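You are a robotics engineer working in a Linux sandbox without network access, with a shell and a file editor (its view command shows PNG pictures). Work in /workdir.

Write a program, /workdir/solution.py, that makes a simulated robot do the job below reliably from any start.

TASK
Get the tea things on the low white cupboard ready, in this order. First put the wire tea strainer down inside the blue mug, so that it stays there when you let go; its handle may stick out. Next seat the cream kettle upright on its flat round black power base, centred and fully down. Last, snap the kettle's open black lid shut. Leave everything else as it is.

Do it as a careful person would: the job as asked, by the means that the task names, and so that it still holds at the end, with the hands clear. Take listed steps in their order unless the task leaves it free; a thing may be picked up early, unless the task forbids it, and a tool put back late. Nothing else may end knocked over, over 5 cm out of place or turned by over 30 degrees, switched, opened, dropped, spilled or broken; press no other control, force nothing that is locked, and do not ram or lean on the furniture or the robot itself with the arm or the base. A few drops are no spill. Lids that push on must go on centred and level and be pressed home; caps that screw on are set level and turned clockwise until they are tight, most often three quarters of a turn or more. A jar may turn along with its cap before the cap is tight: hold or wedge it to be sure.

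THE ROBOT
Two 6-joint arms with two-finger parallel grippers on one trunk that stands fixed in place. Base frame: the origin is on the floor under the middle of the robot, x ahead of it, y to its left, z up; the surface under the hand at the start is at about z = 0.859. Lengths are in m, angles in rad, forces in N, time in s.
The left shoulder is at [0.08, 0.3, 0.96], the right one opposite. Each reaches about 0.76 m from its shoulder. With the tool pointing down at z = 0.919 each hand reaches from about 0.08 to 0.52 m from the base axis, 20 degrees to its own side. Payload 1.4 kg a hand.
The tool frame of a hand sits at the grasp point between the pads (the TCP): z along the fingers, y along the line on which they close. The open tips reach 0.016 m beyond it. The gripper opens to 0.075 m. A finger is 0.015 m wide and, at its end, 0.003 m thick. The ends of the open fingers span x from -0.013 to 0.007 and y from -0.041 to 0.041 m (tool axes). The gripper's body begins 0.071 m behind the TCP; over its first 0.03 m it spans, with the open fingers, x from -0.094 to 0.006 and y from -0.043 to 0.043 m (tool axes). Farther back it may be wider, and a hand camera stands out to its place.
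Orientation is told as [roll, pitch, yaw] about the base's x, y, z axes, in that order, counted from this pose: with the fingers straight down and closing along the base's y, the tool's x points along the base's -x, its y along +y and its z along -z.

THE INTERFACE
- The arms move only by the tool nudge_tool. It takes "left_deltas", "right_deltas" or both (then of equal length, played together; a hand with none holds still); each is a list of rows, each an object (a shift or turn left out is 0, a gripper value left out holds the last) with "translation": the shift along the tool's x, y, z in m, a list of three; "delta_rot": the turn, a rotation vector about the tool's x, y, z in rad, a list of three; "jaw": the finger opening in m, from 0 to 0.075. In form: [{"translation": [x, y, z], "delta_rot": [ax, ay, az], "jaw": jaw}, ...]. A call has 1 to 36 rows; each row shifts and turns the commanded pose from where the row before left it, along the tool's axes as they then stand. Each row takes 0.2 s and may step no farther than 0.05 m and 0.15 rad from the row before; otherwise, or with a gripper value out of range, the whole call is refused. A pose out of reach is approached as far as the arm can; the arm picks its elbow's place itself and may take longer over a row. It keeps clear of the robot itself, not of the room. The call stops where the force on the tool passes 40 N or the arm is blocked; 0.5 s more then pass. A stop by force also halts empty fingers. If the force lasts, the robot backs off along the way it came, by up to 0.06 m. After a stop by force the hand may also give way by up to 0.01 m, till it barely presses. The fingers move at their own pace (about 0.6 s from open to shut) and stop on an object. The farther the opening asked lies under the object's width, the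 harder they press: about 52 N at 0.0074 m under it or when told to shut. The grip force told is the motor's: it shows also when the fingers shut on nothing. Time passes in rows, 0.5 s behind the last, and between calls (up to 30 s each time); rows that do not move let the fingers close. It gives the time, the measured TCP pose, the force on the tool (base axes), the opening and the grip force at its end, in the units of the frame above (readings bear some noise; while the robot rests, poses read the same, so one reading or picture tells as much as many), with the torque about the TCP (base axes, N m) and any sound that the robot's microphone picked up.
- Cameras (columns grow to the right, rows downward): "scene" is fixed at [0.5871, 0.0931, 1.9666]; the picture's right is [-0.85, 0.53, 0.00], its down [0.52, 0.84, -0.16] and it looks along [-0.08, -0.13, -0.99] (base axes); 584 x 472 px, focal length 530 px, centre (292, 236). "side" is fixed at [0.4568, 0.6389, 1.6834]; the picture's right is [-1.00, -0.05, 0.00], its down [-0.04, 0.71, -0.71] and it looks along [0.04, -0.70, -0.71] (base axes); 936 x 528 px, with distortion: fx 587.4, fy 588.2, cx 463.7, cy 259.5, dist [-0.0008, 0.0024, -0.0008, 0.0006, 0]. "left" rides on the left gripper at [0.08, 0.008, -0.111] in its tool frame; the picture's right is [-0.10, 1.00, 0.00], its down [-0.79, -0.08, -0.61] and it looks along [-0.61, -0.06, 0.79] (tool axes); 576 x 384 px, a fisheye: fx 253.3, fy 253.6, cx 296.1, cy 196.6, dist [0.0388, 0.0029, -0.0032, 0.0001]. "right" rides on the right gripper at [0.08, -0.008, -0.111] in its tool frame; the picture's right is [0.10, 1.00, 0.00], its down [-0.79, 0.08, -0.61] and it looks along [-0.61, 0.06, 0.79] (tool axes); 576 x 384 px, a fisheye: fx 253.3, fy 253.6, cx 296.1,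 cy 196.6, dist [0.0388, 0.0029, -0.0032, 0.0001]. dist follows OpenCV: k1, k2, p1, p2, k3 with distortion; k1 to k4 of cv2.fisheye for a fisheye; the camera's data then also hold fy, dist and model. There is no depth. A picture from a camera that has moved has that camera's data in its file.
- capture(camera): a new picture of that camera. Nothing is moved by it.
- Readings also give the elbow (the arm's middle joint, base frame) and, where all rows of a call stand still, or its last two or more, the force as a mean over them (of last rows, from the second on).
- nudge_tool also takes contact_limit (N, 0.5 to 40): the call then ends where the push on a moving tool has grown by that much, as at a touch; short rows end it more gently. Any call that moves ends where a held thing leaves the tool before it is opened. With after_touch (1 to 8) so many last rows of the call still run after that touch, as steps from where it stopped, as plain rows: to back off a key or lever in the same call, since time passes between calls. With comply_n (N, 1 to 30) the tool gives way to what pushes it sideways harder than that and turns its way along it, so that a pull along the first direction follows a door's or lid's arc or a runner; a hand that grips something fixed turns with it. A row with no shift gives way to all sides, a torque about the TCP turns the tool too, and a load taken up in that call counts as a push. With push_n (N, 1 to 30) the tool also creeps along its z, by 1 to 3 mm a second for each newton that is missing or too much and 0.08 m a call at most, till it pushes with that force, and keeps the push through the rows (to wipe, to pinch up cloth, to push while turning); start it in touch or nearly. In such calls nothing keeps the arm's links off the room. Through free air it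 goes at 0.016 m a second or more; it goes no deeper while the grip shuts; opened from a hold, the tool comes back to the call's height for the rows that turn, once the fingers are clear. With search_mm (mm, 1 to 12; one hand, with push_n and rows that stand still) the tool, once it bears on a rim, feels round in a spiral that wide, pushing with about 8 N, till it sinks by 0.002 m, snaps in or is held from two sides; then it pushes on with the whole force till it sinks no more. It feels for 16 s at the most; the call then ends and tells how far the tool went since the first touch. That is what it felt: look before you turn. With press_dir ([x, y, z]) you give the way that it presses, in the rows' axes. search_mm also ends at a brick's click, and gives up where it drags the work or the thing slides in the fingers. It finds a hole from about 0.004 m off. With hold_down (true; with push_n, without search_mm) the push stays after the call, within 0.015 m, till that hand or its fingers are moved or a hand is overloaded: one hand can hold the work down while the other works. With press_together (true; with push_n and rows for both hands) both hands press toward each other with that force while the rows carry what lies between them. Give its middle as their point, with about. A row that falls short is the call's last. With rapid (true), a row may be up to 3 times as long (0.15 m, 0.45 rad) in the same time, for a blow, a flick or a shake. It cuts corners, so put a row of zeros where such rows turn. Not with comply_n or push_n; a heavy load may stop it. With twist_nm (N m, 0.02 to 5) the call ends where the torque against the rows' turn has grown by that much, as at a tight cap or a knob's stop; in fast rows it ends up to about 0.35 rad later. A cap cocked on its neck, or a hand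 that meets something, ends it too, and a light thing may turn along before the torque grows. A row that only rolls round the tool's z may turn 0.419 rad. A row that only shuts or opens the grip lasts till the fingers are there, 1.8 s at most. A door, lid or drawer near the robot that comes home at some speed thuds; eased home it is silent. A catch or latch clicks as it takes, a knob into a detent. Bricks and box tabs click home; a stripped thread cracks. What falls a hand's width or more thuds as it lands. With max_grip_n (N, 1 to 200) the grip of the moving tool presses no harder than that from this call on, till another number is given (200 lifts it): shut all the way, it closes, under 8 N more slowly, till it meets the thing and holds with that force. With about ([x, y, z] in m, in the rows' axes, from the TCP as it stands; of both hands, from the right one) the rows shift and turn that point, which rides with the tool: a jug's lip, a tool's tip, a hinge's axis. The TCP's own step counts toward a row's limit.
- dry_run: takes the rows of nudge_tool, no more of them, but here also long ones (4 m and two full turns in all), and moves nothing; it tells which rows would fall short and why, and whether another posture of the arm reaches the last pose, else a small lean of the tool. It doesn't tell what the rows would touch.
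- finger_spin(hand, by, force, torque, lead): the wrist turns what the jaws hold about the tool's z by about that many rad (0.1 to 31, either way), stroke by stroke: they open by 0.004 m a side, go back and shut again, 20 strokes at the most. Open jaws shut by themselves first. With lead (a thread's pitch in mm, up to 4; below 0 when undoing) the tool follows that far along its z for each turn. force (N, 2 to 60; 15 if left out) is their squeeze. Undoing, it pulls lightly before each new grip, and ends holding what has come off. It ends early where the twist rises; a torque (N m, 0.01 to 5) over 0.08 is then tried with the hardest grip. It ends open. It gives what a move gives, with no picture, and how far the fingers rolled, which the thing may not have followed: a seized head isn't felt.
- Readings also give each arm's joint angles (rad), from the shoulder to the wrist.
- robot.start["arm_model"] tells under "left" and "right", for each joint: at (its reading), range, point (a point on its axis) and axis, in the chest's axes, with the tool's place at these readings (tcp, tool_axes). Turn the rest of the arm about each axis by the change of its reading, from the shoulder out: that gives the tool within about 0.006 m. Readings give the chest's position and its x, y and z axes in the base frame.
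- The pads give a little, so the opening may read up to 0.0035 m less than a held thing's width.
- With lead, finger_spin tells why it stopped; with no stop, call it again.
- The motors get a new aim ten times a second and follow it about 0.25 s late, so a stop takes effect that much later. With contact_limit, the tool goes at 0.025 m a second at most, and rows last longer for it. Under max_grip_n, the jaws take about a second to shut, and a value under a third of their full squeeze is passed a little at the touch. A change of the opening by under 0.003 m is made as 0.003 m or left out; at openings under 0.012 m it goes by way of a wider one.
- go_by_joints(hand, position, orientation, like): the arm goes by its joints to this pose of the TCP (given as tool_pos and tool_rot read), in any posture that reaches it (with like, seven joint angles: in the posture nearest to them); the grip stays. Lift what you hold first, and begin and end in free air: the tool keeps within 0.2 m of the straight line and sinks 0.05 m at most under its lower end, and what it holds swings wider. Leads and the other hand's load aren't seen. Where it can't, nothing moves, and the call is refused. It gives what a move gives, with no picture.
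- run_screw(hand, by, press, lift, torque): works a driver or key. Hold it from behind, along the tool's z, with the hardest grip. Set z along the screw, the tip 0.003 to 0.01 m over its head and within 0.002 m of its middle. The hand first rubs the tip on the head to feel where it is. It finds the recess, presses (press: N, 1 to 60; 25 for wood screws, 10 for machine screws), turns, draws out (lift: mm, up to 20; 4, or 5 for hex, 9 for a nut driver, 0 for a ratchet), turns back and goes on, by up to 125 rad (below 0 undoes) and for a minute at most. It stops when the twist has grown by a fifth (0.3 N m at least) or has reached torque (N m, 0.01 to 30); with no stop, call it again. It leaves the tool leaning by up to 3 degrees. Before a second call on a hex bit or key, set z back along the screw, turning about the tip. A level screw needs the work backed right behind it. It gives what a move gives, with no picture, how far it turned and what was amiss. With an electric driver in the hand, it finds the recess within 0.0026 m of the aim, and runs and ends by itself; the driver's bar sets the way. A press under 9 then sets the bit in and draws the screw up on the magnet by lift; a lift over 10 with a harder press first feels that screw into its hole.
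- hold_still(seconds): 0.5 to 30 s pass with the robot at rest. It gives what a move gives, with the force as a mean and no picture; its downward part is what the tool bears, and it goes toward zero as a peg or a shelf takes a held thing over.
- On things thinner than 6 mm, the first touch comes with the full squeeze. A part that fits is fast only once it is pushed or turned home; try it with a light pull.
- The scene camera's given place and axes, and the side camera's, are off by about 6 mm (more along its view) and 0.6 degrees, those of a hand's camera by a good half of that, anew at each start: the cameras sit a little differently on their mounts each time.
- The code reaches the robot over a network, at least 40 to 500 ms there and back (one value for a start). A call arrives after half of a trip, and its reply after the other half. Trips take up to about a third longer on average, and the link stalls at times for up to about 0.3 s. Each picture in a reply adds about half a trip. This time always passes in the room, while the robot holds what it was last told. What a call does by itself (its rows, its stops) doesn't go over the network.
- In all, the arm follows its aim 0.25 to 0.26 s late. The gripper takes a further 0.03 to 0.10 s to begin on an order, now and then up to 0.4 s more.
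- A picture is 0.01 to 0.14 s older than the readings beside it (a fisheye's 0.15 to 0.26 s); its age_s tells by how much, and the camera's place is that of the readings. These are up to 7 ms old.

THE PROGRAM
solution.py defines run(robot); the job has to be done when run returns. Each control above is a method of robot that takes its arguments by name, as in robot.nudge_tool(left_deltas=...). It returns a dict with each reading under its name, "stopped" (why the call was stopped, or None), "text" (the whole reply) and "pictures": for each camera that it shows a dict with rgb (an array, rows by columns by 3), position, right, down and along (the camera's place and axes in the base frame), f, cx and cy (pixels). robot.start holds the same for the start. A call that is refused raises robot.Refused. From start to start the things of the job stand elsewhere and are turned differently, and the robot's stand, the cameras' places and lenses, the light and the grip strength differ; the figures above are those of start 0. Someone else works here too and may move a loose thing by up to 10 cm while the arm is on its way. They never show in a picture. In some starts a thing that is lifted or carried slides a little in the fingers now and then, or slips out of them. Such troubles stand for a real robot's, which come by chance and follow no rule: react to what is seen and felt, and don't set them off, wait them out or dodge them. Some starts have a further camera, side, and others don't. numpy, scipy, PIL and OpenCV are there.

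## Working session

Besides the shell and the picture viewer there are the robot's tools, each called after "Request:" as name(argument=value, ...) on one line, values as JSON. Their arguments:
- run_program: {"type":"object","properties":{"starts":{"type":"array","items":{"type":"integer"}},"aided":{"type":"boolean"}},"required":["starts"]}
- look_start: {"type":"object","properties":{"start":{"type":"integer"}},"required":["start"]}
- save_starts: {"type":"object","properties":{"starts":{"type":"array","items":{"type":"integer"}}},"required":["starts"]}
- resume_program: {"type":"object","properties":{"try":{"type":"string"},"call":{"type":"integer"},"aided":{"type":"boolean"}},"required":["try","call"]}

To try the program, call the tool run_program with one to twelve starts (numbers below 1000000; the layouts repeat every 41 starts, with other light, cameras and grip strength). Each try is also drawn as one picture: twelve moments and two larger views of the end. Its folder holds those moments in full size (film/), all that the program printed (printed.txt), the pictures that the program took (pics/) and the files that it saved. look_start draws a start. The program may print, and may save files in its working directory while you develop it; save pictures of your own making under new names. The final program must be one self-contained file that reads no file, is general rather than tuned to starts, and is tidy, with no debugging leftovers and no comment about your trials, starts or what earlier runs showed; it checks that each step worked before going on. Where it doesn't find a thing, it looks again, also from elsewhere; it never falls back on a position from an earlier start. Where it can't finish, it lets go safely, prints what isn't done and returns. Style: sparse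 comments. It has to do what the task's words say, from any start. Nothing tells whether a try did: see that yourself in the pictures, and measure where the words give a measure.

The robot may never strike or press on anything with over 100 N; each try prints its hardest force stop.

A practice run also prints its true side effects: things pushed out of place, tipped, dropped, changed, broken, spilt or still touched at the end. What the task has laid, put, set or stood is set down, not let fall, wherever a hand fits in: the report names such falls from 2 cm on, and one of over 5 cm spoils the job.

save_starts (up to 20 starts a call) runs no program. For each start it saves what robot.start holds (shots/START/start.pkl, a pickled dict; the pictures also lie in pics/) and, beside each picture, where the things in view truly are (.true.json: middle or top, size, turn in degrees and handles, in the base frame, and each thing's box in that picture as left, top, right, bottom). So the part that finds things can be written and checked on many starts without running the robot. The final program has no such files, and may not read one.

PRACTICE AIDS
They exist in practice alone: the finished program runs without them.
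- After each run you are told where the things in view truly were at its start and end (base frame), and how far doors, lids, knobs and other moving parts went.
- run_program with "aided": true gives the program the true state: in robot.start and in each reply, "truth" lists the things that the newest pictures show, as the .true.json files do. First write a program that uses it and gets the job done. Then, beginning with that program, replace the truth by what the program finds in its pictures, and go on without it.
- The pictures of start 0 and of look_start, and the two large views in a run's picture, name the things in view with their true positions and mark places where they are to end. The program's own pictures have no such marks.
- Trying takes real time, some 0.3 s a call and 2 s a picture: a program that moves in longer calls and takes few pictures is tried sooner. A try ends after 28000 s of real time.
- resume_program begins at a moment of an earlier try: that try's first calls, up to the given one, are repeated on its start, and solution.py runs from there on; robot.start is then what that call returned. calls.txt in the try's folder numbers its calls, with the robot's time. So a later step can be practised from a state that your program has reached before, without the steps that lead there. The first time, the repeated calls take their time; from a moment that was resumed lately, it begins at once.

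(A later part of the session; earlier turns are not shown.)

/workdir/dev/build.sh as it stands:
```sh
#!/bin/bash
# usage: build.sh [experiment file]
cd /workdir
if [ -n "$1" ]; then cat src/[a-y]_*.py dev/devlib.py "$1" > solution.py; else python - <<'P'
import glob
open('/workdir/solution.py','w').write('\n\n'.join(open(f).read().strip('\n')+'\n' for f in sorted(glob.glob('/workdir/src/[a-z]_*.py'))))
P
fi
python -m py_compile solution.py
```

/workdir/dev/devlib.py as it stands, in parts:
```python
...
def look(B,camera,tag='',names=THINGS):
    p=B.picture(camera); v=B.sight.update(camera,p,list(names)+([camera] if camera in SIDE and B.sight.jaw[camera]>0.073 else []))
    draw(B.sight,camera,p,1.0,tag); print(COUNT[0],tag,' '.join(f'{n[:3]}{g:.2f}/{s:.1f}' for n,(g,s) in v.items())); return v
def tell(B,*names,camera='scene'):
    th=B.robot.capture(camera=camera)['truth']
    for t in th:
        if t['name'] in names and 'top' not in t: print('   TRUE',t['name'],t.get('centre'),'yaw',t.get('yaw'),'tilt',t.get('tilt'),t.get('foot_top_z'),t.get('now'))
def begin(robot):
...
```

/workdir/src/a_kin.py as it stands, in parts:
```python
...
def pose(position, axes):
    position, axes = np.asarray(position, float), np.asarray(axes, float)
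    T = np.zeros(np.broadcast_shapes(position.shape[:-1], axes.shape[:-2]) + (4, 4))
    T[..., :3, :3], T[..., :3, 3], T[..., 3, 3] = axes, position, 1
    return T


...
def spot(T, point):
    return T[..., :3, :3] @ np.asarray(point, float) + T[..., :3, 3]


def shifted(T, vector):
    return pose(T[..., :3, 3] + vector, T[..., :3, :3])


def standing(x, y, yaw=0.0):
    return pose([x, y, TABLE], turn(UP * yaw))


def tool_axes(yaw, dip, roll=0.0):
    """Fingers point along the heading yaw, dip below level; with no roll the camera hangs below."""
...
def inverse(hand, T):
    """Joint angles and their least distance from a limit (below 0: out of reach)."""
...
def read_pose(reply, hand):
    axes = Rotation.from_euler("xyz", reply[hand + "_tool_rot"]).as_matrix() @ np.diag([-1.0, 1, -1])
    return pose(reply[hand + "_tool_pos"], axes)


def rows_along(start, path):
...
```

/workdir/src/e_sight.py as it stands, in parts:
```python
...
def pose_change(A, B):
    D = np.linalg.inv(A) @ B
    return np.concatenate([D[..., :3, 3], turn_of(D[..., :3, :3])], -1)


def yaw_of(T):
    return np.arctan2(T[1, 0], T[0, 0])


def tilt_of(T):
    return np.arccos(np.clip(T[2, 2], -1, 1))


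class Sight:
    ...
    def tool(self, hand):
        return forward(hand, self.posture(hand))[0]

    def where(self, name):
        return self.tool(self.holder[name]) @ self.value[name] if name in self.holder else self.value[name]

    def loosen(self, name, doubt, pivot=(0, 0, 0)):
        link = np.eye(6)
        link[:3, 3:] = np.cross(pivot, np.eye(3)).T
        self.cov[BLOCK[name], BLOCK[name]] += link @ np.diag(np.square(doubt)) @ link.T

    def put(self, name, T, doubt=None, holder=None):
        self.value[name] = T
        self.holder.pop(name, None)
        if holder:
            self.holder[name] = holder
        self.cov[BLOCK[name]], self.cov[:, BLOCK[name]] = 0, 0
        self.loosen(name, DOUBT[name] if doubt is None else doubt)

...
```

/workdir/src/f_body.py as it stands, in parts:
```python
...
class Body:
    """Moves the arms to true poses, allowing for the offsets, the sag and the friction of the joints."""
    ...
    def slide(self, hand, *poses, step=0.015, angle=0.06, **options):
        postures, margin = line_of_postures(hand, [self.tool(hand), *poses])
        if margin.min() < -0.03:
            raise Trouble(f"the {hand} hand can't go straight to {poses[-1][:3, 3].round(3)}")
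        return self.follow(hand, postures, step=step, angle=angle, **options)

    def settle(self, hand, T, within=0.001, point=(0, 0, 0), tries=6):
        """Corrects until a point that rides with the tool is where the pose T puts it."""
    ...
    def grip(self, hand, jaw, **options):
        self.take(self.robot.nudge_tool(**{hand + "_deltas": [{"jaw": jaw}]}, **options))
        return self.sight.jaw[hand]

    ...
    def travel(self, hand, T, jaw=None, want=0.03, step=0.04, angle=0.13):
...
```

View /tmp/m1.png

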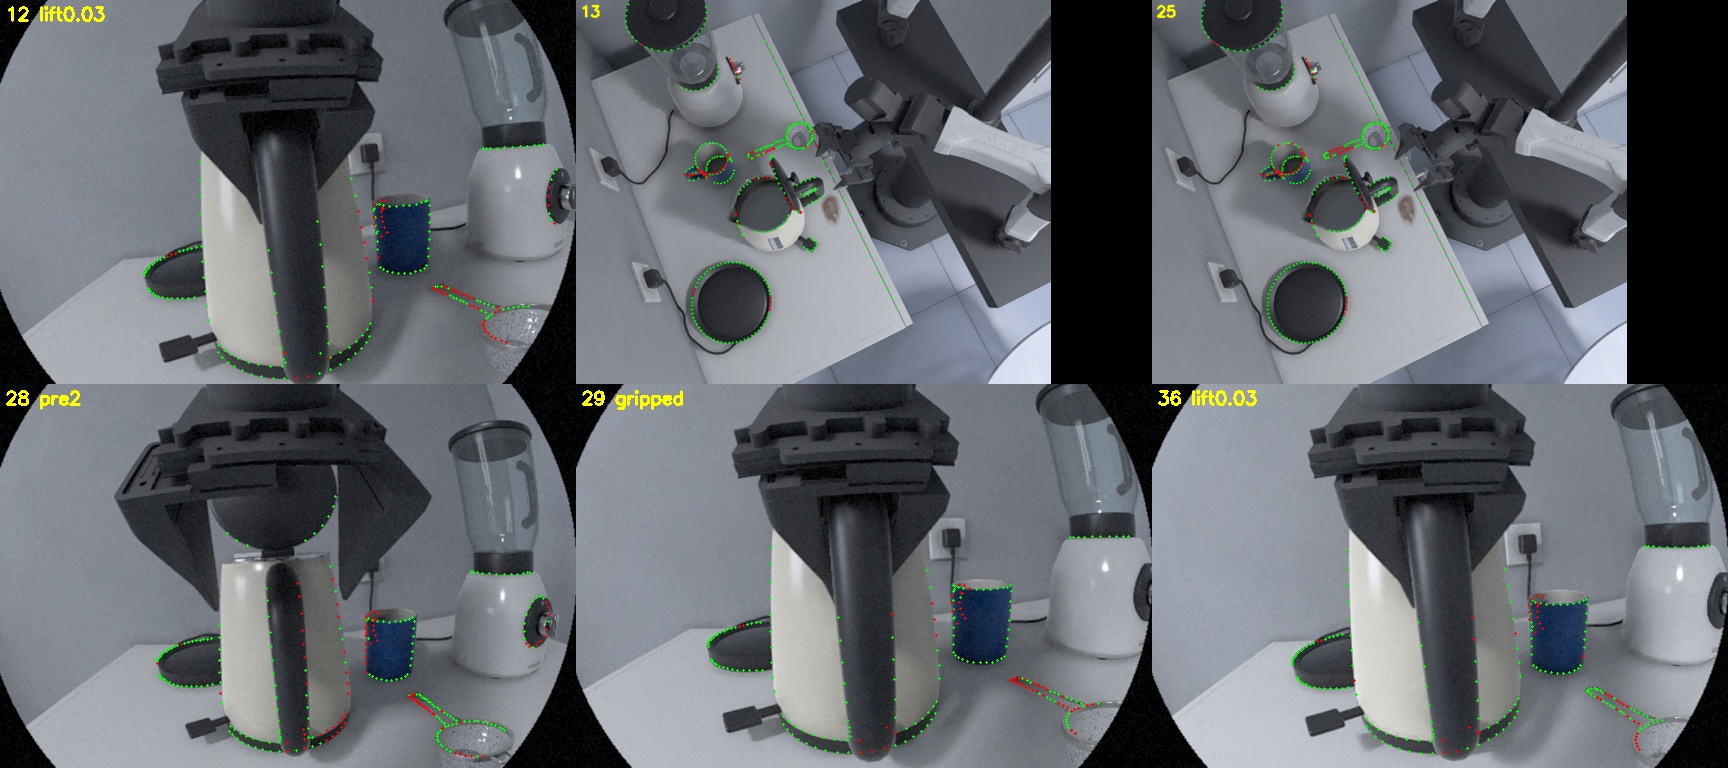

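View /workdir/runs/007_start2/film.png

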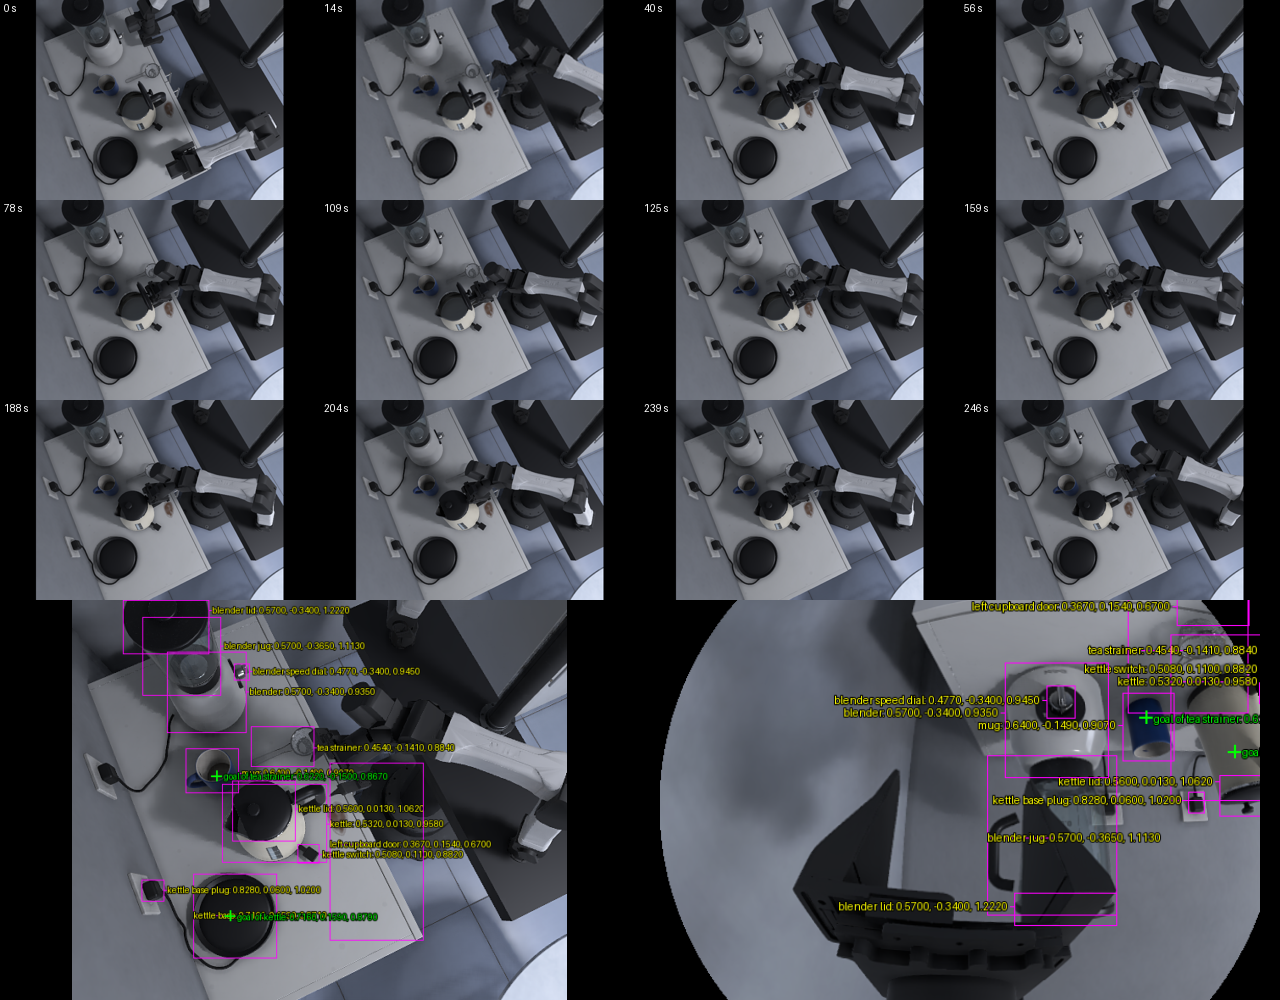

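```bash
cd /workdir; cat >> dev/devlib.py <<'E'
_take=Body.take
def _tk(self,r):
    _take(self,r)
    extra=[l for l in r.get('text','').split('\n') if l and not l.startswith(('t:','left_','right_','chest','truth','left joints','right joints'))]
    if r.get('stopped') or extra: print('  !!',r.get('stopped'),' | '.join(extra)[:420])
Body.take=_tk
def pad(): print('\n'*1500)
E
cat > dev/exp2.py <<'E'
def run(robot):
    B,S=begin(robot); h='left'; LOG=[]
    look(B,h)
    back=lambda T,d: T@pose([0,0,-d],np.eye(3))
    for name,tipz,dip in (('a',0.13,0.6),):
        def grasp():
            K=S.where('kettle'); R=K[:3,:3]@tool_axes(np.pi,dip)
            r=np.interp(tipz,[0.08,0.19],[0.0726,0.0594])
            return pose(spot(K,[r-0.002,0,tipz])-R@[-0.008,0,0.016],R)
        B.travel(h,back(grasp(),0.13)); look(B,h,'pre')
        B.slide(h,back(grasp(),0.08)); B.settle(h,back(grasp(),0.08)); look(B,h,'pre2')
        B.slide(h,back(grasp(),0.003)); B.settle(h,grasp())
        print(name,'jaw',B.grip(h,0.0),B.reply['left_grip_force'],B.reply['left_force'],S.joints[h]); S.loosen('kettle',[0.002]*3+[0.01]*3); look(B,h,'gripped'); tell(B,'kettle')
        S.put('kettle',np.linalg.inv(B.tool(h))@S.where('kettle'),[0.002]*3+[0.01]*3,h)
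        K0=S.where('kettle'); K0=standing(*K0[:2,3],yaw_of(K0)); G0=S.value['kettle']; o0=S.value[h+' joints'].copy()
        for dz in (0.02,0.03,0.03,0.03,0.03,0.03,0.03,0.03,0.03,0.03):
            B.slide(h,shifted(K0,[0,0,dz])@np.linalg.inv(S.value['kettle']),step=0.005); S.loosen('kettle',[0.001]*3+[0.02,0.06,0.02],(0.11,0,0.16)); S.loosen(h+' joints',[0.003,0.006,0.006,0.006,0.005,0.005]); look(B,h,f'lift{dz}')
            print('  ',B.reply['left_force'],B.reply['left_wrist_torque'],S.jaw[h],'est',S.where('kettle')[:3,3],np.degrees(tilt_of(S.where('kettle'))).round(1),'q',S.joints[h].round(2),'lag',((inverse(h,B.aim[h])[0]-S.joints[h])*1e3).round(0),pose_change(B.aim[h],read_pose(B.reply,h))); tell(B,'kettle')
    pad()
E
dev/build.sh dev/exp2.py
```

```text
(no output)
```

Request:
run_program(starts=[2], aided=true)

```text
start 2: the program ran to its end; ended at 70 s after 67 calls; force stops 0; side effects: kettle is still touched; picture: runs/008_start2/film.png
truly, at the start (base frame, m): tea strainer middle [0.454, -0.141, 0.884], turned 173.0 degrees; mug top [0.622, -0.15, 0.867], turned 2.0 degrees; kettle middle [0.519, 0.02, 0.958], turned -180.0 degrees; kettle base top [0.716, 0.159, 0.877], turned -14.0 degrees; kettle lid middle [0.497, 0.019, 1.116], turned to 81.9 degrees (shut 0.0, open 82.0); blender speed dial middle [0.477, -0.34, 0.945], turned to 0.0 degrees (shut 0.0, open 120.0); kettle switch middle [0.495, 0.117, 0.882], turned to -0.0 degrees (shut 0.0, open 14.0); right cupboard door middle [0.367, -0.294, 0.67], turned to 0.0 degrees (shut 0.0, open 108.0); left cupboard door middle [0.367, 0.154, 0.67], turned to 0.0 degrees (shut 0.0, open 108.0); blender middle [0.57, -0.34, 0.935], turned -90.0 degrees; blender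 jug middle [0.57, -0.365, 1.113], turned -90.0 degrees; kettle base middle [0.716, 0.159, 0.871], turned -14.0 degrees; mug middle [0.64, -0.149, 0.907], turned 2.0 degrees; blender lid middle [0.57, -0.34, 1.222], turned -90.0 degrees; kettle base cord middle [0.812, 0.154, 0.897]
truly, at the end (base frame, m): tea strainer middle [0.454, -0.141, 0.884], turned 173.0 degrees; mug top [0.622, -0.15, 0.867], turned 2.0 degrees; kettle middle [0.522, 0.022, 0.958], turned -178.0 degrees; kettle base top [0.716, 0.159, 0.877], turned -14.0 degrees; kettle lid middle [0.55, 0.022, 1.062], turned to 2.9 degrees (shut 0.0, open 82.0); kettle switch middle [0.495, 0.117, 0.882], turned to 0.0 degrees (shut 0.0, open 14.0); blender speed dial middle [0.477, -0.34, 0.945], turned to 0.0 degrees (shut 0.0, open 120.0); mug middle [0.64, -0.149, 0.907], turned 2.0 degrees; blender jug middle [0.57, -0.365, 1.113], turned -90.0 degrees; blender lid middle [0.57, -0.34, 1.222], turned -90.0 degrees; kettle base middle [0.716, 0.159, 0.871], turned -14.0 degrees; blender middle [0.57, -0.34, 0.935], turned -90.0 degrees; kettle base plug middle [0.828, 0.06, 1.02], turned -90.0 degrees; kettle base cord middle [0.812, 0.154, 0.897]; blender plug middle [0.828, -0.2, 1.02], turned -90.0 degrees; left cupboard door middle [0.367, 0.154, 0.67], turned to 0.0 degrees (shut 0.0, open 108.0)
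truly, parts that move: kettle lid turns from 0 (shut) to 82 (open) degrees: 81.9 at the start, 2.9 to 81.9 on the way, 2.9 at the end; blender speed dial turns from 0 (shut) to 120 (open) degrees: 0 at the start, 0 to 0 on the way, 0 at the end; kettle switch turns from 0 (shut) to 14 (open) degrees: -0 at the start, -0 to -0 on the way, 0 at the end; right cupboard door turns from 0 (shut) to 108 (open) degrees: 0 at the start, 0 to 0 on the way, 0 at the end; left cupboard door turns from 0 (shut) to 108 (open) degrees: 0 at the start, 0 to 0 on the way, 0 at the end
s0.82/0.3 str0.00/0.0 ble0.00/0.0
   [0.0, -3.1, 2.0] [0.16, 0.25, -0.02] 0.0238 est [0.5441 0.0194 0.8919] 0.9 q [-0.82  0.19  1.89 -0.18  0.82 -0.33] lag [  7.  -3.   3. -12.  19.  -3.] [ 0.004  -0.0049 -0.0023  0.0218  0.0146  0.0138]
   TRUE kettle [0.522, 0.021, 0.958] yaw -178.0 tilt 0 [0.86, 1.056] None
14 lift0.03 ket0.55/0.3 mug0.70/0.7 bas0.82/0.3 str0.00/0.0 ble0.00/0.0
   [0.6, -3.0, 1.9] [0.1, 0.23, -0.05] 0.0238 est [0.5452 0.0198 0.8917] 0.4 q [-0.82  0.18  1.91 -0.24  0.82 -0.32] lag [ 8. -1.  7. -8. 22. -2.] [ 0.0011 -0.0069 -0.0025  0.0283  0.0094  0.0057]
   TRUE kettle [0.522, 0.021, 0.958] yaw -178.0 tilt 0 [0.86, 1.056] None
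15 lift0.03 ket0.55/0.3 mug0.72/0.7 bas0.88/0.2 str0.00/0.0 ble0.00/0.0
   [0.1, -2.9, 3.5] [0.15, 0.31, -0.14] 0.0238 est [0.5461 0.0196 0.8917] 0.1 q [-0.82  0.18  1.93 -0.26  0.83 -0.31] lag [ 9. 14.  9. -5. 26.  0.] [-0.0068 -0.0083 -0.0049  0.0374 -0.0019 -0.0116]
   TRUE kettle [0.522, 0.022, 0.958] yaw -178.0 tilt 0 [0.86, 1.056] None
```

```bash
cd /workdir; grep -v '^$' runs/008_start2/printed.txt | sed -E 's/ mug0.*//' | cut -c1-520
```

```text
1  ket0.76/0.7
2  ket0.79/0.5
3 pre ket0.93/0.8
4 pre2 ket0.95/0.8
a jaw 0.0205 53.6 [1.9, -1.6, 1.3] [-0.7593  0.2996  1.6483  0.3411  0.5997 -0.5023]
5 gripped ket0.89/0.5
   TRUE kettle [0.518, 0.02, 0.958] yaw 180.0 tilt 0 [0.86, 1.056] None
6 lift0.02 ket0.91/0.6
   [-3.4, 3.8, -7.5] [-0.42, -0.14, 0.03] 0.0205 est [0.5395 0.024  0.8615] 0.1 q [-0.76  0.3   1.6   0.45  0.58 -0.53] lag [  2. -15. -30. -27.  26.  22.] [ 0.0248  0.0022  0.0047 -0.0046  0.0644  0.0182]
   TRUE kettle [0.513, 0.022, 0.958] yaw 180.0 tilt 0 [0.86, 1.056] None
7 lift0.03 ket0.94/0.6
   [-3.0, 4.0, -9.2] [-0.32, 0.02, 0.02] 0.0205 est [0.5347 0.0265 0.8653] 3.0 q [-0.75  0.35  1.48  0.58  0.56 -0.52] lag [  1. -23. -48. -48.  45.  21.] [ 0.04    0.0043  0.0082 -0.0087  0.1089  0.0444]
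   TRUE kettle [0.512, 0.022, 0.963] yaw 179.0 tilt 3 [0.858, 1.068] None
8 lift0.03 ket0.92/0.6
   [-1.2, 0.8, -11.4] [-0.21, 0.14, -0.01] 0.0205 est [0.5262 0.031  0.8683] 5.4 q [-0.75  0.34  1.45  0.63  0.56 -0.52] lag [  2. -50. -54. -91.  69.  11.] [ 0.062   0.008   0.0125 -0.0181  0.1751  0.0988]
   TRUE kettle [0.507, 0.025, 0.967] yaw 179.0 tilt 6 [0.857, 1.078] None
9 lift0.03 ket0.54/0.3
   [1.2, -2.3, -2.4] [-0.01, 0.15, 0.01] 0.0234 est [0.5315 0.019  0.8981] 6.2 q [-0.76  0.29  1.46  0.53  0.62 -0.51] lag [ -2. -27. -28. -85.  45.   8.] [ 0.0402  0.0087  0.0056 -0.0166  0.1199  0.0746]
   TRUE kettle [0.514, 0.022, 0.958] yaw -179.0 tilt 0 [0.86, 1.056] None
10 lift0.03 ket0.52/0.3
   [2.4, -3.4, -0.2] [0.07, 0.35, -0.18] 0.0234 est [0.5383 0.0187 0.897 ] 3.4 q [-0.79  0.24  1.63  0.28  0.72 -0.46] lag [  2. -18.  -7. -77.  32.  -1.] [ 0.0264  0.0047  0.0002 -0.0028  0.0817  0.0706]
   TRUE kettle [0.518, 0.021, 0.958] yaw -178.0 tilt 0 [0.86, 1.056] None
11 lift0.03 ket0.58/0.3
   [1.8, -3.5, 0.5] [0.15, 0.32, -0.02] 0.0238 est [0.5397 0.0185 0.8939] 3.0 q [-0.8   0.21  1.74  0.09  0.77 -0.41] lag [  3.  -9.  -2. -50.  26.  -6.] [ 0.0158  0.0011 -0.0011  0.009   0.0509  0.0502]
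   TRUE kettle [0.52, 0.021, 0.958] yaw -177.0 tilt 0 [0.86, 1.056] None
12 lift0.03 ket0.60/0.3
   [1.2, -3.4, 2.2] [0.14, 0.23, -0.05] 0.0238 est [0.5425 0.0188 0.8929] 1.8 q [-0.81  0.19  1.83 -0.07  0.8  -0.37] lag [  4.  -4.   2. -34.  22.   1.] [ 0.0088 -0.0021 -0.0019  0.0152  0.0315  0.0265]
   TRUE kettle [0.521, 0.021, 0.958] yaw -178.0 tilt 0 [0.86, 1.056] None
13 lift0.03 ket0.60/0.3
   [0.0, -3.1, 2.0] [0.16, 0.25, -0.02] 0.0238 est [0.5441 0.0194 0.8919] 0.9 q [-0.82  0.19  1.89 -0.18  0.82 -0.33] lag [  7.  -3.   3. -12.  19.  -3.] [ 0.004  -0.0049 -0.0023  0.0218  0.0146  0.0138]
   TRUE kettle [0.522, 0.021, 0.958] yaw -178.0 tilt 0 [0.86, 1.056] None
14 lift0.03 ket0.55/0.3
   [0.6, -3.0, 1.9] [0.1, 0.23, -0.05] 0.0238 est [0.5452 0.0198 0.8917] 0.4 q [-0.82  0.18  1.91 -0.24  0.82 -0.32] lag [ 8. -1.  7. -8. 22. -2.] [ 0.0011 -0.0069 -0.0025  0.0283  0.0094  0.0057]
   TRUE kettle [0.522, 0.021, 0.958] yaw -178.0 tilt 0 [0.86, 1.056] None
15 lift0.03 ket0.55/0.3
   [0.1, -2.9, 3.5] [0.15, 0.31, -0.14] 0.0238 est [0.5461 0.0196 0.8917] 0.1 q [-0.82  0.18  1.93 -0.26  0.83 -0.31] lag [ 9. 14.  9. -5. 26.  0.] [-0.0068 -0.0083 -0.0049  0.0374 -0.0019 -0.0116]
   TRUE kettle [0.522, 0.022, 0.958] yaw -178.0 tilt 0 [0.86, 1.056] None
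```

```bash
cd /workdir; sed -n 34,62p runs/007_start2/calls.txt | tr '\n' ';'; echo; sed -n 34,48p runs/008_start2/calls.txt | tr '\n' ';'; ls runs/007_start2/pics | head -30 | tr '\n' ' '; cat > solution.py <<'E'
def run(robot):
    print(robot.start['stopped']); print(robot.start['text'][:1500])
E
```

```text
34 40.3 s capture;35 42.6 s nudge_tool;36 43.8 s hold_still;37 44.0 s capture;38 44.8 s capture;39 46.1 s nudge_tool;40 47.2 s hold_still;41 47.5 s capture;42 48.3 s capture;43 50.3 s nudge_tool;44 51.4 s hold_still;45 51.5 s capture;46 52.4 s capture;47 54.3 s nudge_tool;48 55.5 s hold_still;49 55.6 s capture;50 56.4 s capture;51 72.1 s hold_still;52 72.3 s capture;53 73.6 s nudge_tool;54 74.8 s nudge_tool;55 76.3 s nudge_tool;56 77.3 s nudge_tool;57 78.3 s nudge_tool;58 78.5 s capture;59 79.6 s nudge_tool;60 82.6 s nudge_tool;61 82.8 s capture;62 84.8 s hold_still;
34 40.7 s capture;35 41.7 s capture;36 43.8 s nudge_tool;37 45.0 s hold_still;38 45.1 s capture;39 46.1 s capture;40 47.6 s nudge_tool;41 48.7 s hold_still;42 48.9 s capture;43 49.9 s capture;44 51.6 s nudge_tool;45 52.8 s hold_still;46 52.9 s capture;47 53.8 s capture;48 55.3 s nudge_tool;000_left.json 000_left.png 000_right.json 000_right.png 000_scene.json 000_scene.png 000_side.json 000_side.png 006_scene.json 006_scene.png 007_scene.json 007_scene.png 009_left.json 009_left.png 013_left.json 013_left.png 017_left.json 017_left.png 025_left.json 025_left.png 026_scene.json 026_scene.png 029_left.json 029_left.png 030_scene.json 030_scene.png 033_left.json 033_left.png 034_scene.json 034_scene.png 
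```

Request:
resume_program(try="007_start2", call=47)

```text
start 2: the program ran to its end; ended at 54 s after 0 calls; force stops 0; side effects: kettle is still touched; picture: runs/009_start2/film.png
truly, at the start (base frame, m): tea strainer middle [0.454, -0.141, 0.884], turned 173.0 degrees; mug top [0.622, -0.15, 0.867], turned 2.0 degrees; kettle middle [0.519, 0.02, 0.958], turned -180.0 degrees; kettle base top [0.716, 0.159, 0.877], turned -14.0 degrees; kettle lid middle [0.497, 0.019, 1.116], turned to 81.9 degrees (shut 0.0, open 82.0); blender speed dial middle [0.477, -0.34, 0.945], turned to 0.0 degrees (shut 0.0, open 120.0); kettle switch middle [0.495, 0.117, 0.882], turned to -0.0 degrees (shut 0.0, open 14.0); right cupboard door middle [0.367, -0.294, 0.67], turned to 0.0 degrees (shut 0.0, open 108.0); left cupboard door middle [0.367, 0.154, 0.67], turned to 0.0 degrees (shut 0.0, open 108.0); blender middle [0.57, -0.34, 0.935], turned -90.0 degrees; blender jug middle [0.57, -0.365, 1.113], turned -90.0 degrees; kettle base middle [0.716, 0.159, 0.871], turned -14.0 degrees; mug middle [0.64, -0.149, 0.907], turned 2.0 degrees; blender lid middle [0.57, -0.34, 1.222], turned -90.0 degrees; kettle base cord middle [0.812, 0.154, 0.897]
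truly, at the end (base frame, m): tea strainer middle [0.454, -0.141, 0.884], turned 173.0 degrees; mug top [0.622, -0.15, 0.867], turned 2.0 degrees; kettle middle [0.51, 0.019, 0.963], turned 179.0 degrees; kettle base top [0.716, 0.159, 0.877], turned -14.0 degrees; kettle lid middle [0.495, 0.014, 1.122], turned to 81.8 degrees (shut 0.0, open 82.0); kettle switch middle [0.485, 0.118, 0.891], turned to 0.0 degrees (shut 0.0, open 14.0); mug middle [0.64, -0.149, 0.907], turned 2.0 degrees; blender speed dial middle [0.477, -0.34, 0.945], turned to 0.0 degrees (shut 0.0, open 120.0); blender jug middle [0.57, -0.365, 1.113], turned -90.0 degrees; blender lid middle [0.57, -0.34, 1.222], turned -90.0 degrees; kettle base middle [0.716, 0.159, 0.871], turned -14.0 degrees; blender middle [0.57, -0.34, 0.935], turned -90.0 degrees; kettle base plug middle [0.828, 0.06, 1.02], turned -90.0 degrees; left cupboard door middle [0.367, 0.154, 0.67], turned to 0.0 degrees (shut 0.0, open 108.0); kettle base cord middle [0.812, 0.154, 0.897]; blender cord middle [0.762, -0.24, 0.889]
truly, parts that move: kettle lid turns from 0 (shut) to 82 (open) degrees: 81.9 at the start, 81.6 to 81.9 on the way, 81.8 at the end; blender speed dial turns from 0 (shut) to 120 (open) degrees: 0 at the start, 0 to 0 on the way, 0 at the end; kettle switch turns from 0 (shut) to 14 (open) degrees: -0 at the start, -0 to -0 on the way, 0 at the end; right cupboard door turns from 0 (shut) to 108 (open) degrees: 0 at the start, 0 to 0 on the way, 0 at the end; left cupboard door turns from 0 (shut) to 108 (open) degrees: 0 at the start, 0 to 0 on the way, 0 at the end
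None
t: 54.3
left_tool_pos: [0.4599, 0.018, 1.0105]
left_tool_rot: [0.058, -0.845, -0.05]
left_force: [-5.2, 5.1, -9.1]
left_wrist_torque: [-0.29, -0.01, -0.06]
left_gripper_width: 0.0205
left_grip_force: 54.4
left_joint angles: [0.756, 0.389, 0.0, 1.393, 0.684, 2.128, 0.532]
left_elbow: [0.147, 0.2178, 1.2041]
right_tool_pos: [0.3005, -0.4214, 1.1235]
right_tool_rot: [-0.007, -0.683, -0.298]
right_force: [-0.7, -0.3, 0.1]
right_wrist_torque: [-0.02, 0.0, -0.01]
right_gripper_width: 0.0749
right_grip_force: 0.1
right_joint angles: [-0.522, -0.321, 0.0, 1.6, 1.192, 1.438, -0.175]
right_elbow: [0.005, -0.2679, 1.21]
left joints allow a turn about the tool's z of: [2.618, -1.571]
chest position: [0.0, -0.0001, 0.9599]
chest axes: [[1.0, 0.0, -0.0001], [0.0, 1.0, 0.0], [0.0001, 0.0, 1.0]]
stops so far: 1
```

```bash
cd /workdir; cat > solution.py <<'E'
def run(robot):
    print(robot.start['stopped']); print([l for l in robot.start['text'].split('\n') if not l.startswith(('right_','chest'))])
E
```

```text
(no output)
```

Request:
resume_program(try="007_start2", call=43)

```text
start 2: the program ran to its end; ended at 50 s after 0 calls; force stops 0; side effects: kettle is still touched; picture: runs/010_start2/film.png
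truly, at the start (base frame, m): tea strainer middle [0.454, -0.141, 0.884], turned 173.0 degrees; mug top [0.622, -0.15, 0.867], turned 2.0 degrees; kettle middle [0.519, 0.02, 0.958], turned -180.0 degrees; kettle base top [0.716, 0.159, 0.877], turned -14.0 degrees; kettle lid middle [0.497, 0.019, 1.116], turned to 81.9 degrees (shut 0.0, open 82.0); blender speed dial middle [0.477, -0.34, 0.945], turned to 0.0 degrees (shut 0.0, open 120.0); kettle switch middle [0.495, 0.117, 0.882], turned to -0.0 degrees (shut 0.0, open 14.0); right cupboard door middle [0.367, -0.294, 0.67], turned to 0.0 degrees (shut 0.0, open 108.0); left cupboard door middle [0.367, 0.154, 0.67], turned to 0.0 degrees (shut 0.0, open 108.0); blender middle [0.57, -0.34, 0.935], turned -90.0 degrees; blender jug middle [0.57, -0.365, 1.113], turned -90.0 degrees; kettle base middle [0.716, 0.159, 0.871], turned -14.0 degrees; mug middle [0.64, -0.149, 0.907], turned 2.0 degrees; blender lid middle [0.57, -0.34, 1.222], turned -90.0 degrees; kettle base cord middle [0.812, 0.154, 0.897]
truly, at the end (base frame, m): tea strainer middle [0.454, -0.141, 0.884], turned 173.0 degrees; mug top [0.622, -0.15, 0.867], turned 2.0 degrees; kettle middle [0.505, 0.022, 0.962], turned 178.0 degrees; kettle base top [0.716, 0.159, 0.877], turned -14.0 degrees; kettle lid middle [0.487, 0.018, 1.12], turned to 81.8 degrees (shut 0.0, open 82.0); kettle switch middle [0.482, 0.122, 0.889], turned to 0.0 degrees (shut 0.0, open 14.0); blender speed dial middle [0.477, -0.34, 0.945], turned to 0.0 degrees (shut 0.0, open 120.0); mug middle [0.64, -0.149, 0.907], turned 2.0 degrees; blender jug middle [0.57, -0.365, 1.113], turned -90.0 degrees; blender lid middle [0.57, -0.34, 1.222], turned -90.0 degrees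; kettle base middle [0.716, 0.159, 0.871], turned -14.0 degrees; blender middle [0.57, -0.34, 0.935], turned -90.0 degrees; left cupboard door middle [0.367, 0.154, 0.67], turned to 0.0 degrees (shut 0.0, open 108.0); kettle base plug middle [0.828, 0.06, 1.02], turned -90.0 degrees; kettle base cord middle [0.812, 0.154, 0.897]; blender cord middle [0.762, -0.24, 0.889]
truly, parts that move: kettle lid turns from 0 (shut) to 82 (open) degrees: 81.9 at the start, 81.6 to 81.9 on the way, 81.8 at the end; blender speed dial turns from 0 (shut) to 120 (open) degrees: 0 at the start, 0 to 0 on the way, 0 at the end; kettle switch turns from 0 (shut) to 14 (open) degrees: -0 at the start, -0 to -0 on the way, 0 at the end; right cupboard door turns from 0 (shut) to 108 (open) degrees: 0 at the start, 0 to 0 on the way, 0 at the end; left cupboard door turns from 0 (shut) to 108 (open) degrees: 0 at the start, 0 to 0 on the way, 0 at the end
stopped in row 4 (left hand): the arm was blocked; the commanded pose is now the measured one
['t: 50.3', 'left_tool_pos: [0.4548, 0.0199, 1.0113]', 'left_tool_rot: [0.059, -0.888, -0.073]', 'left_force: [-0.1, 0.6, 1.4]', 'left_wrist_torque: [-0.3, -0.15, -0.03]', 'left_gripper_width: 0.0205', 'left_grip_force: 54.4', 'left_joint angles: [0.766, 0.332, 0.0, 1.497, 0.588, 2.142, 0.499]', 'left_elbow: [0.136, 0.2268, 1.2101]', "left joints allow a turn about the tool's z of: [2.618, -1.571]", 'stops so far: 1', 'stopped in row 4 (left hand): the arm was blocked; the commanded pose is now the measured one']
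```

```bash
cd /workdir; cat > dev/exp3.py <<'E'
def run(robot):
    B,S=begin(robot); h='left'
    T0=pose([0.52,0.27,0.875],tool_axes(0,0.9))
    B.travel(h,shifted(T0,[0,0,0.05]),0.0); look(B,h); B.grip(h,0.0)
    def reset():
        B.aim[h]=B.aim[h]; B.slide(h,shifted(B.tool(h),[0,0,0.03])); B.aim[h]=B.aim[h]; B.slide(h,shifted(T0,[0,0,0.03])); B.settle(h,shifted(T0,[0,0,0.02])); B.settle(h,T0,tries=2)
    def go(v,n,tag=''):
        A=B.aim[h]; P=[shifted(A,np.array(v)*(i+1)) for i in range(n)]; t=B.reply['t']
        r=robot.nudge_tool(left_deltas=rows_along(A,P)); _take(B,r); M=read_pose(r,h)
        if r['stopped']: B.aim[h]=M; B.way[h]*=0
        else: B.aim[h]=P[-1]
        d=pose_change(M,P[-1])
        print(tag,v,n,f"dt{r['t']-t:.1f} err {np.linalg.norm(d[:3]):.3f} rot {np.linalg.norm(d[3:]):.2f}",M[:3,3],r['left_force'],(r['stopped'] or '')[:45]); return r['stopped']
    def unload():
        go([0,0,(read_pose(B.reply,h)[2,3]-B.aim[h][2,3])/2],2,'unload')
    reset(); go([0,0,-0.003],36,'A'); unload()
    reset()
    for i in range(10):
        if go([0,0,-0.01],1,'B'): break
    unload()
    for depth in (0.03,0.045,0.06):
        reset(); go([0,0,-depth/2],2,'C')
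        for n in (2,3,4,6,10):
            if go([0,0,0],n,'C0'): break
        unload()
    for v in (0.001,0.004,0.01):
        reset(); go([0,0,-0.025],2,'D'); go([0,-v,0],10,'D'); unload()
    pad()
E
dev/build.sh dev/exp3.py
```

```text
(no output)
```

Request:
run_program(starts=[2], aided=true)

```text
start 2: the program ran to its end; ended at 144 s after 118 calls; force stops 2, the hardest at 45 N; side effects: none; picture: runs/011_start2/film.png
truly, at the start (base frame, m): tea strainer middle [0.454, -0.141, 0.884], turned 173.0 degrees; mug top [0.622, -0.15, 0.867], turned 2.0 degrees; kettle middle [0.519, 0.02, 0.958], turned -180.0 degrees; kettle base top [0.716, 0.159, 0.877], turned -14.0 degrees; kettle lid middle [0.497, 0.019, 1.116], turned to 81.9 degrees (shut 0.0, open 82.0); blender speed dial middle [0.477, -0.34, 0.945], turned to 0.0 degrees (shut 0.0, open 120.0); kettle switch middle [0.495, 0.117, 0.882], turned to -0.0 degrees (shut 0.0, open 14.0); right cupboard door middle [0.367, -0.294, 0.67], turned to 0.0 degrees (shut 0.0, open 108.0); left cupboard door middle [0.367, 0.154, 0.67], turned to 0.0 degrees (shut 0.0, open 108.0); blender middle [0.57, -0.34, 0.935], turned -90.0 degrees; blender jug middle [0.57, -0.365, 1.113], turned -90.0 degrees; kettle base middle [0.716, 0.159, 0.871], turned -14.0 degrees; mug middle [0.64, -0.149, 0.907], turned 2.0 degrees; blender lid middle [0.57, -0.34, 1.222], turned -90.0 degrees; kettle base cord middle [0.812, 0.154, 0.897]
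truly, at the end (base frame, m): tea strainer middle [0.454, -0.141, 0.884], turned 173.0 degrees; mug top [0.622, -0.15, 0.867], turned 2.0 degrees; kettle middle [0.519, 0.02, 0.958], turned -180.0 degrees; kettle base top [0.716, 0.159, 0.877], turned -14.0 degrees; kettle lid middle [0.497, 0.019, 1.116], turned to 81.9 degrees (shut 0.0, open 82.0); kettle switch middle [0.495, 0.117, 0.882], turned to -0.0 degrees (shut 0.0, open 14.0); kettle base middle [0.716, 0.159, 0.871], turned -14.0 degrees; blender speed dial middle [0.477, -0.34, 0.945], turned to 0.0 degrees (shut 0.0, open 120.0); left cupboard door middle [0.367, 0.154, 0.67], turned to 0.0 degrees (shut 0.0, open 108.0); blender jug middle [0.57, -0.365, 1.113], turned -90.0 degrees; kettle base cord middle [0.812, 0.154, 0.897]; blender lid middle [0.57, -0.34, 1.222], turned -90.0 degrees; blender middle [0.57, -0.34, 0.935], turned -90.0 degrees; kettle base plug middle [0.828, 0.06, 1.02], turned -90.0 degrees; mug middle [0.64, -0.149, 0.907], turned 2.0 degrees
truly, parts that move: kettle lid turns from 0 (shut) to 82 (open) degrees: 81.9 at the start, 81.9 to 81.9 on the way, 81.9 at the end; blender speed dial turns from 0 (shut) to 120 (open) degrees: 0 at the start, 0 to 0 on the way, 0 at the end; kettle switch turns from 0 (shut) to 14 (open) degrees: -0 at the start, -0 to -0 on the way, -0 at the end; right cupboard door turns from 0 (shut) to 108 (open) degrees: 0 at the start, 0 to 0 on the way, 0 at the end; left cupboard door turns from 0 (shut) to 108 (open) degrees: 0 at the start, 0 to 0 on the way, 0 at the end
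one stops so far: 2, the hardest at 45 N
D [0, 0, -0.025] 2 dt1.1 err 0.041 rot 0.04 [0.5231 0.2702 0.8773] [-15.2, 2.2, 25.3] 
D [0, -0.004, 0] 10 dt2.6 err 0.053 rot 0.15 [0.5227 0.2627 0.8768] [-18.2, 5.0, 23.8] 
unload [0, 0, np.float64(0.020310510585759833)] 2 dt1.1 err 0.021 rot 0.08 [0.5238 0.2493 0.8802] [-5.0, 5.1, 3.8] 
  !! None stops so far: 2, the hardest at 45 N
  !! None stops so far: 2, the hardest at 45 N
  !! None stops so far: 2, the hardest at 45 N
  !! None stops so far: 2, the hardest at 45 N
  !! None stops so far: 2, the hardest at 45 N
  !! None stops so far: 2, the hardest at 45 N
  !! None stops so far: 2, the hardest at 45 N
  !! None stops so far: 2, the hardest at 45 N
D [0, 0, -0.025] 2 dt1.1 err 0.041 rot 0.04 [0.5219 0.2692 0.8772] [-16.2, 1.1, 26.9] 
D [0, -0.01, 0] 10 dt2.6 err 0.090 rot 0.33 [0.5247 0.2491 0.8757] [-16.6, 11.7, 18.9] 
unload [0, 0, np.float64(0.019711806154418754)] 2 dt1.1 err 0.029 rot 0.11 [0.5289 0.1962 0.88  ] [-5.1, 5.7, 2.4]
```

```bash
cd /workdir; grep -v '^$' runs/011_start2/printed.txt | sed -E 's/ mug0.*//' | cut -c1-220
```

```text
1  ket0.76/0.7
2  ket1.00/0.3
A [0, 0, -0.003] 36 dt5.4 err 0.110 rot 0.05 [0.5235 0.2676 0.8788] [-5.1, 0.1, 1.3] stopped in row 24 (left hand): the force on t
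unload [0, 0, np.float64(0.0)] 2 dt1.0 err 0.002 rot 0.00 [0.5232 0.2682 0.8806] [0.1, 0.4, 4.2] 
  !! None stops so far: 1, the hardest at 44 N
  !! None stops so far: 1, the hardest at 44 N
  !! None stops so far: 1, the hardest at 44 N
  !! None stops so far: 1, the hardest at 44 N
  !! None stops so far: 1, the hardest at 44 N
  !! None stops so far: 1, the hardest at 44 N
  !! None stops so far: 1, the hardest at 44 N
  !! None stops so far: 1, the hardest at 44 N
  !! None stops so far: 1, the hardest at 44 N
  !! None stops so far: 1, the hardest at 44 N
B [0, 0, -0.01] 1 dt0.9 err 0.006 rot 0.01 [0.524  0.2676 0.8802] [-1.7, 1.2, 9.0] 
B [0, 0, -0.01] 1 dt0.9 err 0.015 rot 0.01 [0.5237 0.2677 0.8795] [-5.1, 0.2, 13.4] 
B [0, 0, -0.01] 1 dt0.8 err 0.024 rot 0.01 [0.5236 0.2678 0.8787] [-8.7, 0.6, 15.7] 
B [0, 0, -0.01] 1 dt0.9 err 0.033 rot 0.02 [0.5236 0.2675 0.878 ] [-10.9, 1.7, 20.3] 
B [0, 0, -0.01] 1 dt0.8 err 0.042 rot 0.03 [0.5236 0.2682 0.8769] [-14.8, 1.2, 26.0] 
B [0, 0, -0.01] 1 dt0.9 err 0.047 rot 0.03 [0.5228 0.2681 0.8721] [-17.9, 2.4, 28.5] 
B [0, 0, -0.01] 1 dt1.0 err 0.065 rot 0.03 [0.5213 0.2683 0.8803] [-0.9, 0.3, 4.9] stopped in row 1 (left hand): the force on th
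unload [0, 0, np.float64(0.0)] 2 dt1.0 err 0.003 rot 0.01 [0.5244 0.2682 0.8808] [-0.1, -0.8, 2.8] 
  !! None stops so far: 2, the hardest at 45 N
  !! None stops so far: 2, the hardest at 45 N
  !! None stops so far: 2, the hardest at 45 N
  !! None stops so far: 2, the hardest at 45 N
  !! None stops so far: 2, the hardest at 45 N
  !! None stops so far: 2, the hardest at 45 N
  !! None stops so far: 2, the hardest at 45 N
  !! None stops so far: 2, the hardest at 45 N
  !! None stops so far: 2, the hardest at 45 N
  !! None stops so far: 2, the hardest at 45 N
C [0, 0, -0.015] 2 dt1.0 err 0.023 rot 0.03 [0.5238 0.2693 0.879 ] [-7.0, 0.5, 15.5] 
C0 [0, 0, 0] 2 dt1.0 err 0.022 rot 0.03 [0.5237 0.2693 0.8789] [-7.2, -0.2, 15.6] 
C0 [0, 0, 0] 3 dt1.3 err 0.022 rot 0.03 [0.5237 0.2693 0.8789] [-7.5, 0.4, 15.3] 
C0 [0, 0, 0] 4 dt1.4 err 0.022 rot 0.03 [0.5237 0.2693 0.8789] [-6.5, 1.0, 14.6] 
C0 [0, 0, 0] 6 dt1.9 err 0.022 rot 0.03 [0.5237 0.2693 0.8789] [-7.0, 1.1, 15.2] 
C0 [0, 0, 0] 10 dt2.6 err 0.022 rot 0.03 [0.5237 0.2692 0.8789] [-7.0, 0.0, 14.8] 
unload [0, 0, np.float64(0.011107627604525883)] 2 dt1.1 err 0.003 rot 0.03 [0.5233 0.2697 0.8805] [-6.0, 0.9, 1.7] 
  !! None stops so far: 2, the hardest at 45 N
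  !! None stops so far: 2, the hardest at 45 N
  !! None stops so far: 2, the hardest at 45 N
  !! None stops so far: 2, the hardest at 45 N
  !! None stops so far: 2, the hardest at 45 N
  !! None stops so far: 2, the hardest at 45 N
  !! None stops so far: 2, the hardest at 45 N
  !! None stops so far: 2, the hardest at 45 N
C [0, 0, -0.0225] 2 dt1.1 err 0.037 rot 0.04 [0.5233 0.2696 0.8775] [-14.9, 0.3, 24.0] 
C0 [0, 0, 0] 2 dt1.0 err 0.036 rot 0.04 [0.5229 0.2689 0.8773] [-15.1, 0.9, 23.9] 
C0 [0, 0, 0] 3 dt1.3 err 0.036 rot 0.04 [0.5228 0.2689 0.8773] [-15.6, 0.9, 22.9] 
C0 [0, 0, 0] 4 dt1.4 err 0.036 rot 0.04 [0.5228 0.2689 0.8773] [-15.3, 1.1, 22.8] 
C0 [0, 0, 0] 6 dt1.8 err 0.036 rot 0.04 [0.5228 0.269  0.8773] [-15.3, 0.2, 23.9] 
C0 [0, 0, 0] 10 dt2.7 err 0.036 rot 0.04 [0.5228 0.269  0.8773] [-15.6, 0.1, 23.0] 
unload [0, 0, np.float64(0.018054859889448216)] 2 dt1.0 err 0.004 rot 0.03 [0.5227 0.2684 0.8799] [-4.8, 0.2, 3.1] 
  !! None stops so far: 2, the hardest at 45 N
  !! None stops so far: 2, the hardest at 45 N
  !! None stops so far: 2, the hardest at 45 N
  !! None stops so far: 2, the hardest at 45 N
  !! None stops so far: 2, the hardest at 45 N
  !! None stops so far: 2, the hardest at 45 N
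  !! None stops so far: 2, the hardest at 45 N
  !! None stops so far: 2, the hardest at 45 N
C [0, 0, -0.03] 2 dt1.1 err 0.043 rot 0.04 [0.5232 0.268  0.8753] [-16.5, 0.3, 27.7] 
C0 [0, 0, 0] 2 dt1.0 err 0.041 rot 0.04 [0.5228 0.2692 0.8739] [-17.7, 1.8, 26.2] 
C0 [0, 0, 0] 3 dt1.3 err 0.041 rot 0.04 [0.5228 0.2693 0.8739] [-18.5, 1.1, 27.1] 
C0 [0, 0, 0] 4 dt1.4 err 0.041 rot 0.04 [0.5228 0.2693 0.8739] [-17.9, 1.0, 26.7] 
C0 [0, 0, 0] 6 dt1.9 err 0.041 rot 0.04 [0.5228 0.2693 0.8738] [-17.8, 1.4, 27.0] 
C0 [0, 0, 0] 10 dt2.6 err 0.041 rot 0.04 [0.5228 0.2693 0.8738] [-17.6, 0.8, 27.0] 
unload [0, 0, np.float64(0.02059175182056)] 2 dt1.1 err 0.007 rot 0.03 [0.5232 0.2694 0.8798] [-7.9, 0.3, 4.7] 
  !! None stops so far: 2, the hardest at 45 N
  !! None stops so far: 2, the hardest at 45 N
  !! None stops so far: 2, the hardest at 45 N
  !! None stops so far: 2, the hardest at 45 N
  !! None stops so far: 2, the hardest at 45 N
  !! None stops so far: 2, the hardest at 45 N
  !! None stops so far: 2, the hardest at 45 N
  !! None stops so far: 2, the hardest at 45 N
  !! None stops so far: 2, the hardest at 45 N
  !! None stops so far: 2, the hardest at 45 N
D [0, 0, -0.025] 2 dt1.1 err 0.035 rot 0.03 [0.523  0.2695 0.8779] [-13.5, 1.0, 22.3] 
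D [0, -0.001, 0] 10 dt2.6 err 0.035 rot 0.04 [0.5226 0.2664 0.8776] [-14.9, 3.5, 20.5] 
unload [0, 0, np.float64(0.017192895498064686)] 2 dt1.1 err 0.007 rot 0.04 [0.5224 0.2661 0.8803] [-7.9, 1.8, 2.9] 
  !! None stops so far: 2, the hardest at 45 N
  !! None stops so far: 2, the hardest at 45 N
  !! None stops so far: 2, the hardest at 45 N
  !! None stops so far: 2, the hardest at 45 N
  !! None stops so far: 2, the hardest at 45 N
  !! None stops so far: 2, the hardest at 45 N
  !! None stops so far: 2, the hardest at 45 N
  !! None stops so far: 2, the hardest at 45 N
  !! None stops so far: 2, the hardest at 45 N
  !! None stops so far: 2, the hardest at 45 N
D [0, 0, -0.025] 2 dt1.1 err 0.041 rot 0.04 [0.5231 0.2702 0.8773] [-15.2, 2.2, 25.3] 
D [0, -0.004, 0] 10 dt2.6 err 0.053 rot 0.15 [0.5227 0.2627 0.8768] [-18.2, 5.0, 23.8] 
unload [0, 0, np.float64(0.020310510585759833)] 2 dt1.1 err 0.021 rot 0.08 [0.5238 0.2493 0.8802] [-5.0, 5.1, 3.8] 
  !! None stops so far: 2, the hardest at 45 N
  !! None stops so far: 2, the hardest at 45 N
  !! None stops so far: 2, the hardest at 45 N
  !! None stops so far: 2, the hardest at 45 N
  !! None stops so far: 2, the hardest at 45 N
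  !! None stops so far: 2, the hardest at 45 N
  !! None stops so far: 2, the hardest at 45 N
  !! None stops so far: 2, the hardest at 45 N
D [0, 0, -0.025] 2 dt1.1 err 0.041 rot 0.04 [0.5219 0.2692 0.8772] [-16.2, 1.1, 26.9] 
D [0, -0.01, 0] 10 dt2.6 err 0.090 rot 0.33 [0.5247 0.2491 0.8757] [-16.6, 11.7, 18.9] 
unload [0, 0, np.float64(0.019711806154418754)] 2 dt1.1 err 0.029 rot 0.11 [0.5289 0.1962 0.88  ] [-5.1, 5.7, 2.4] 
```

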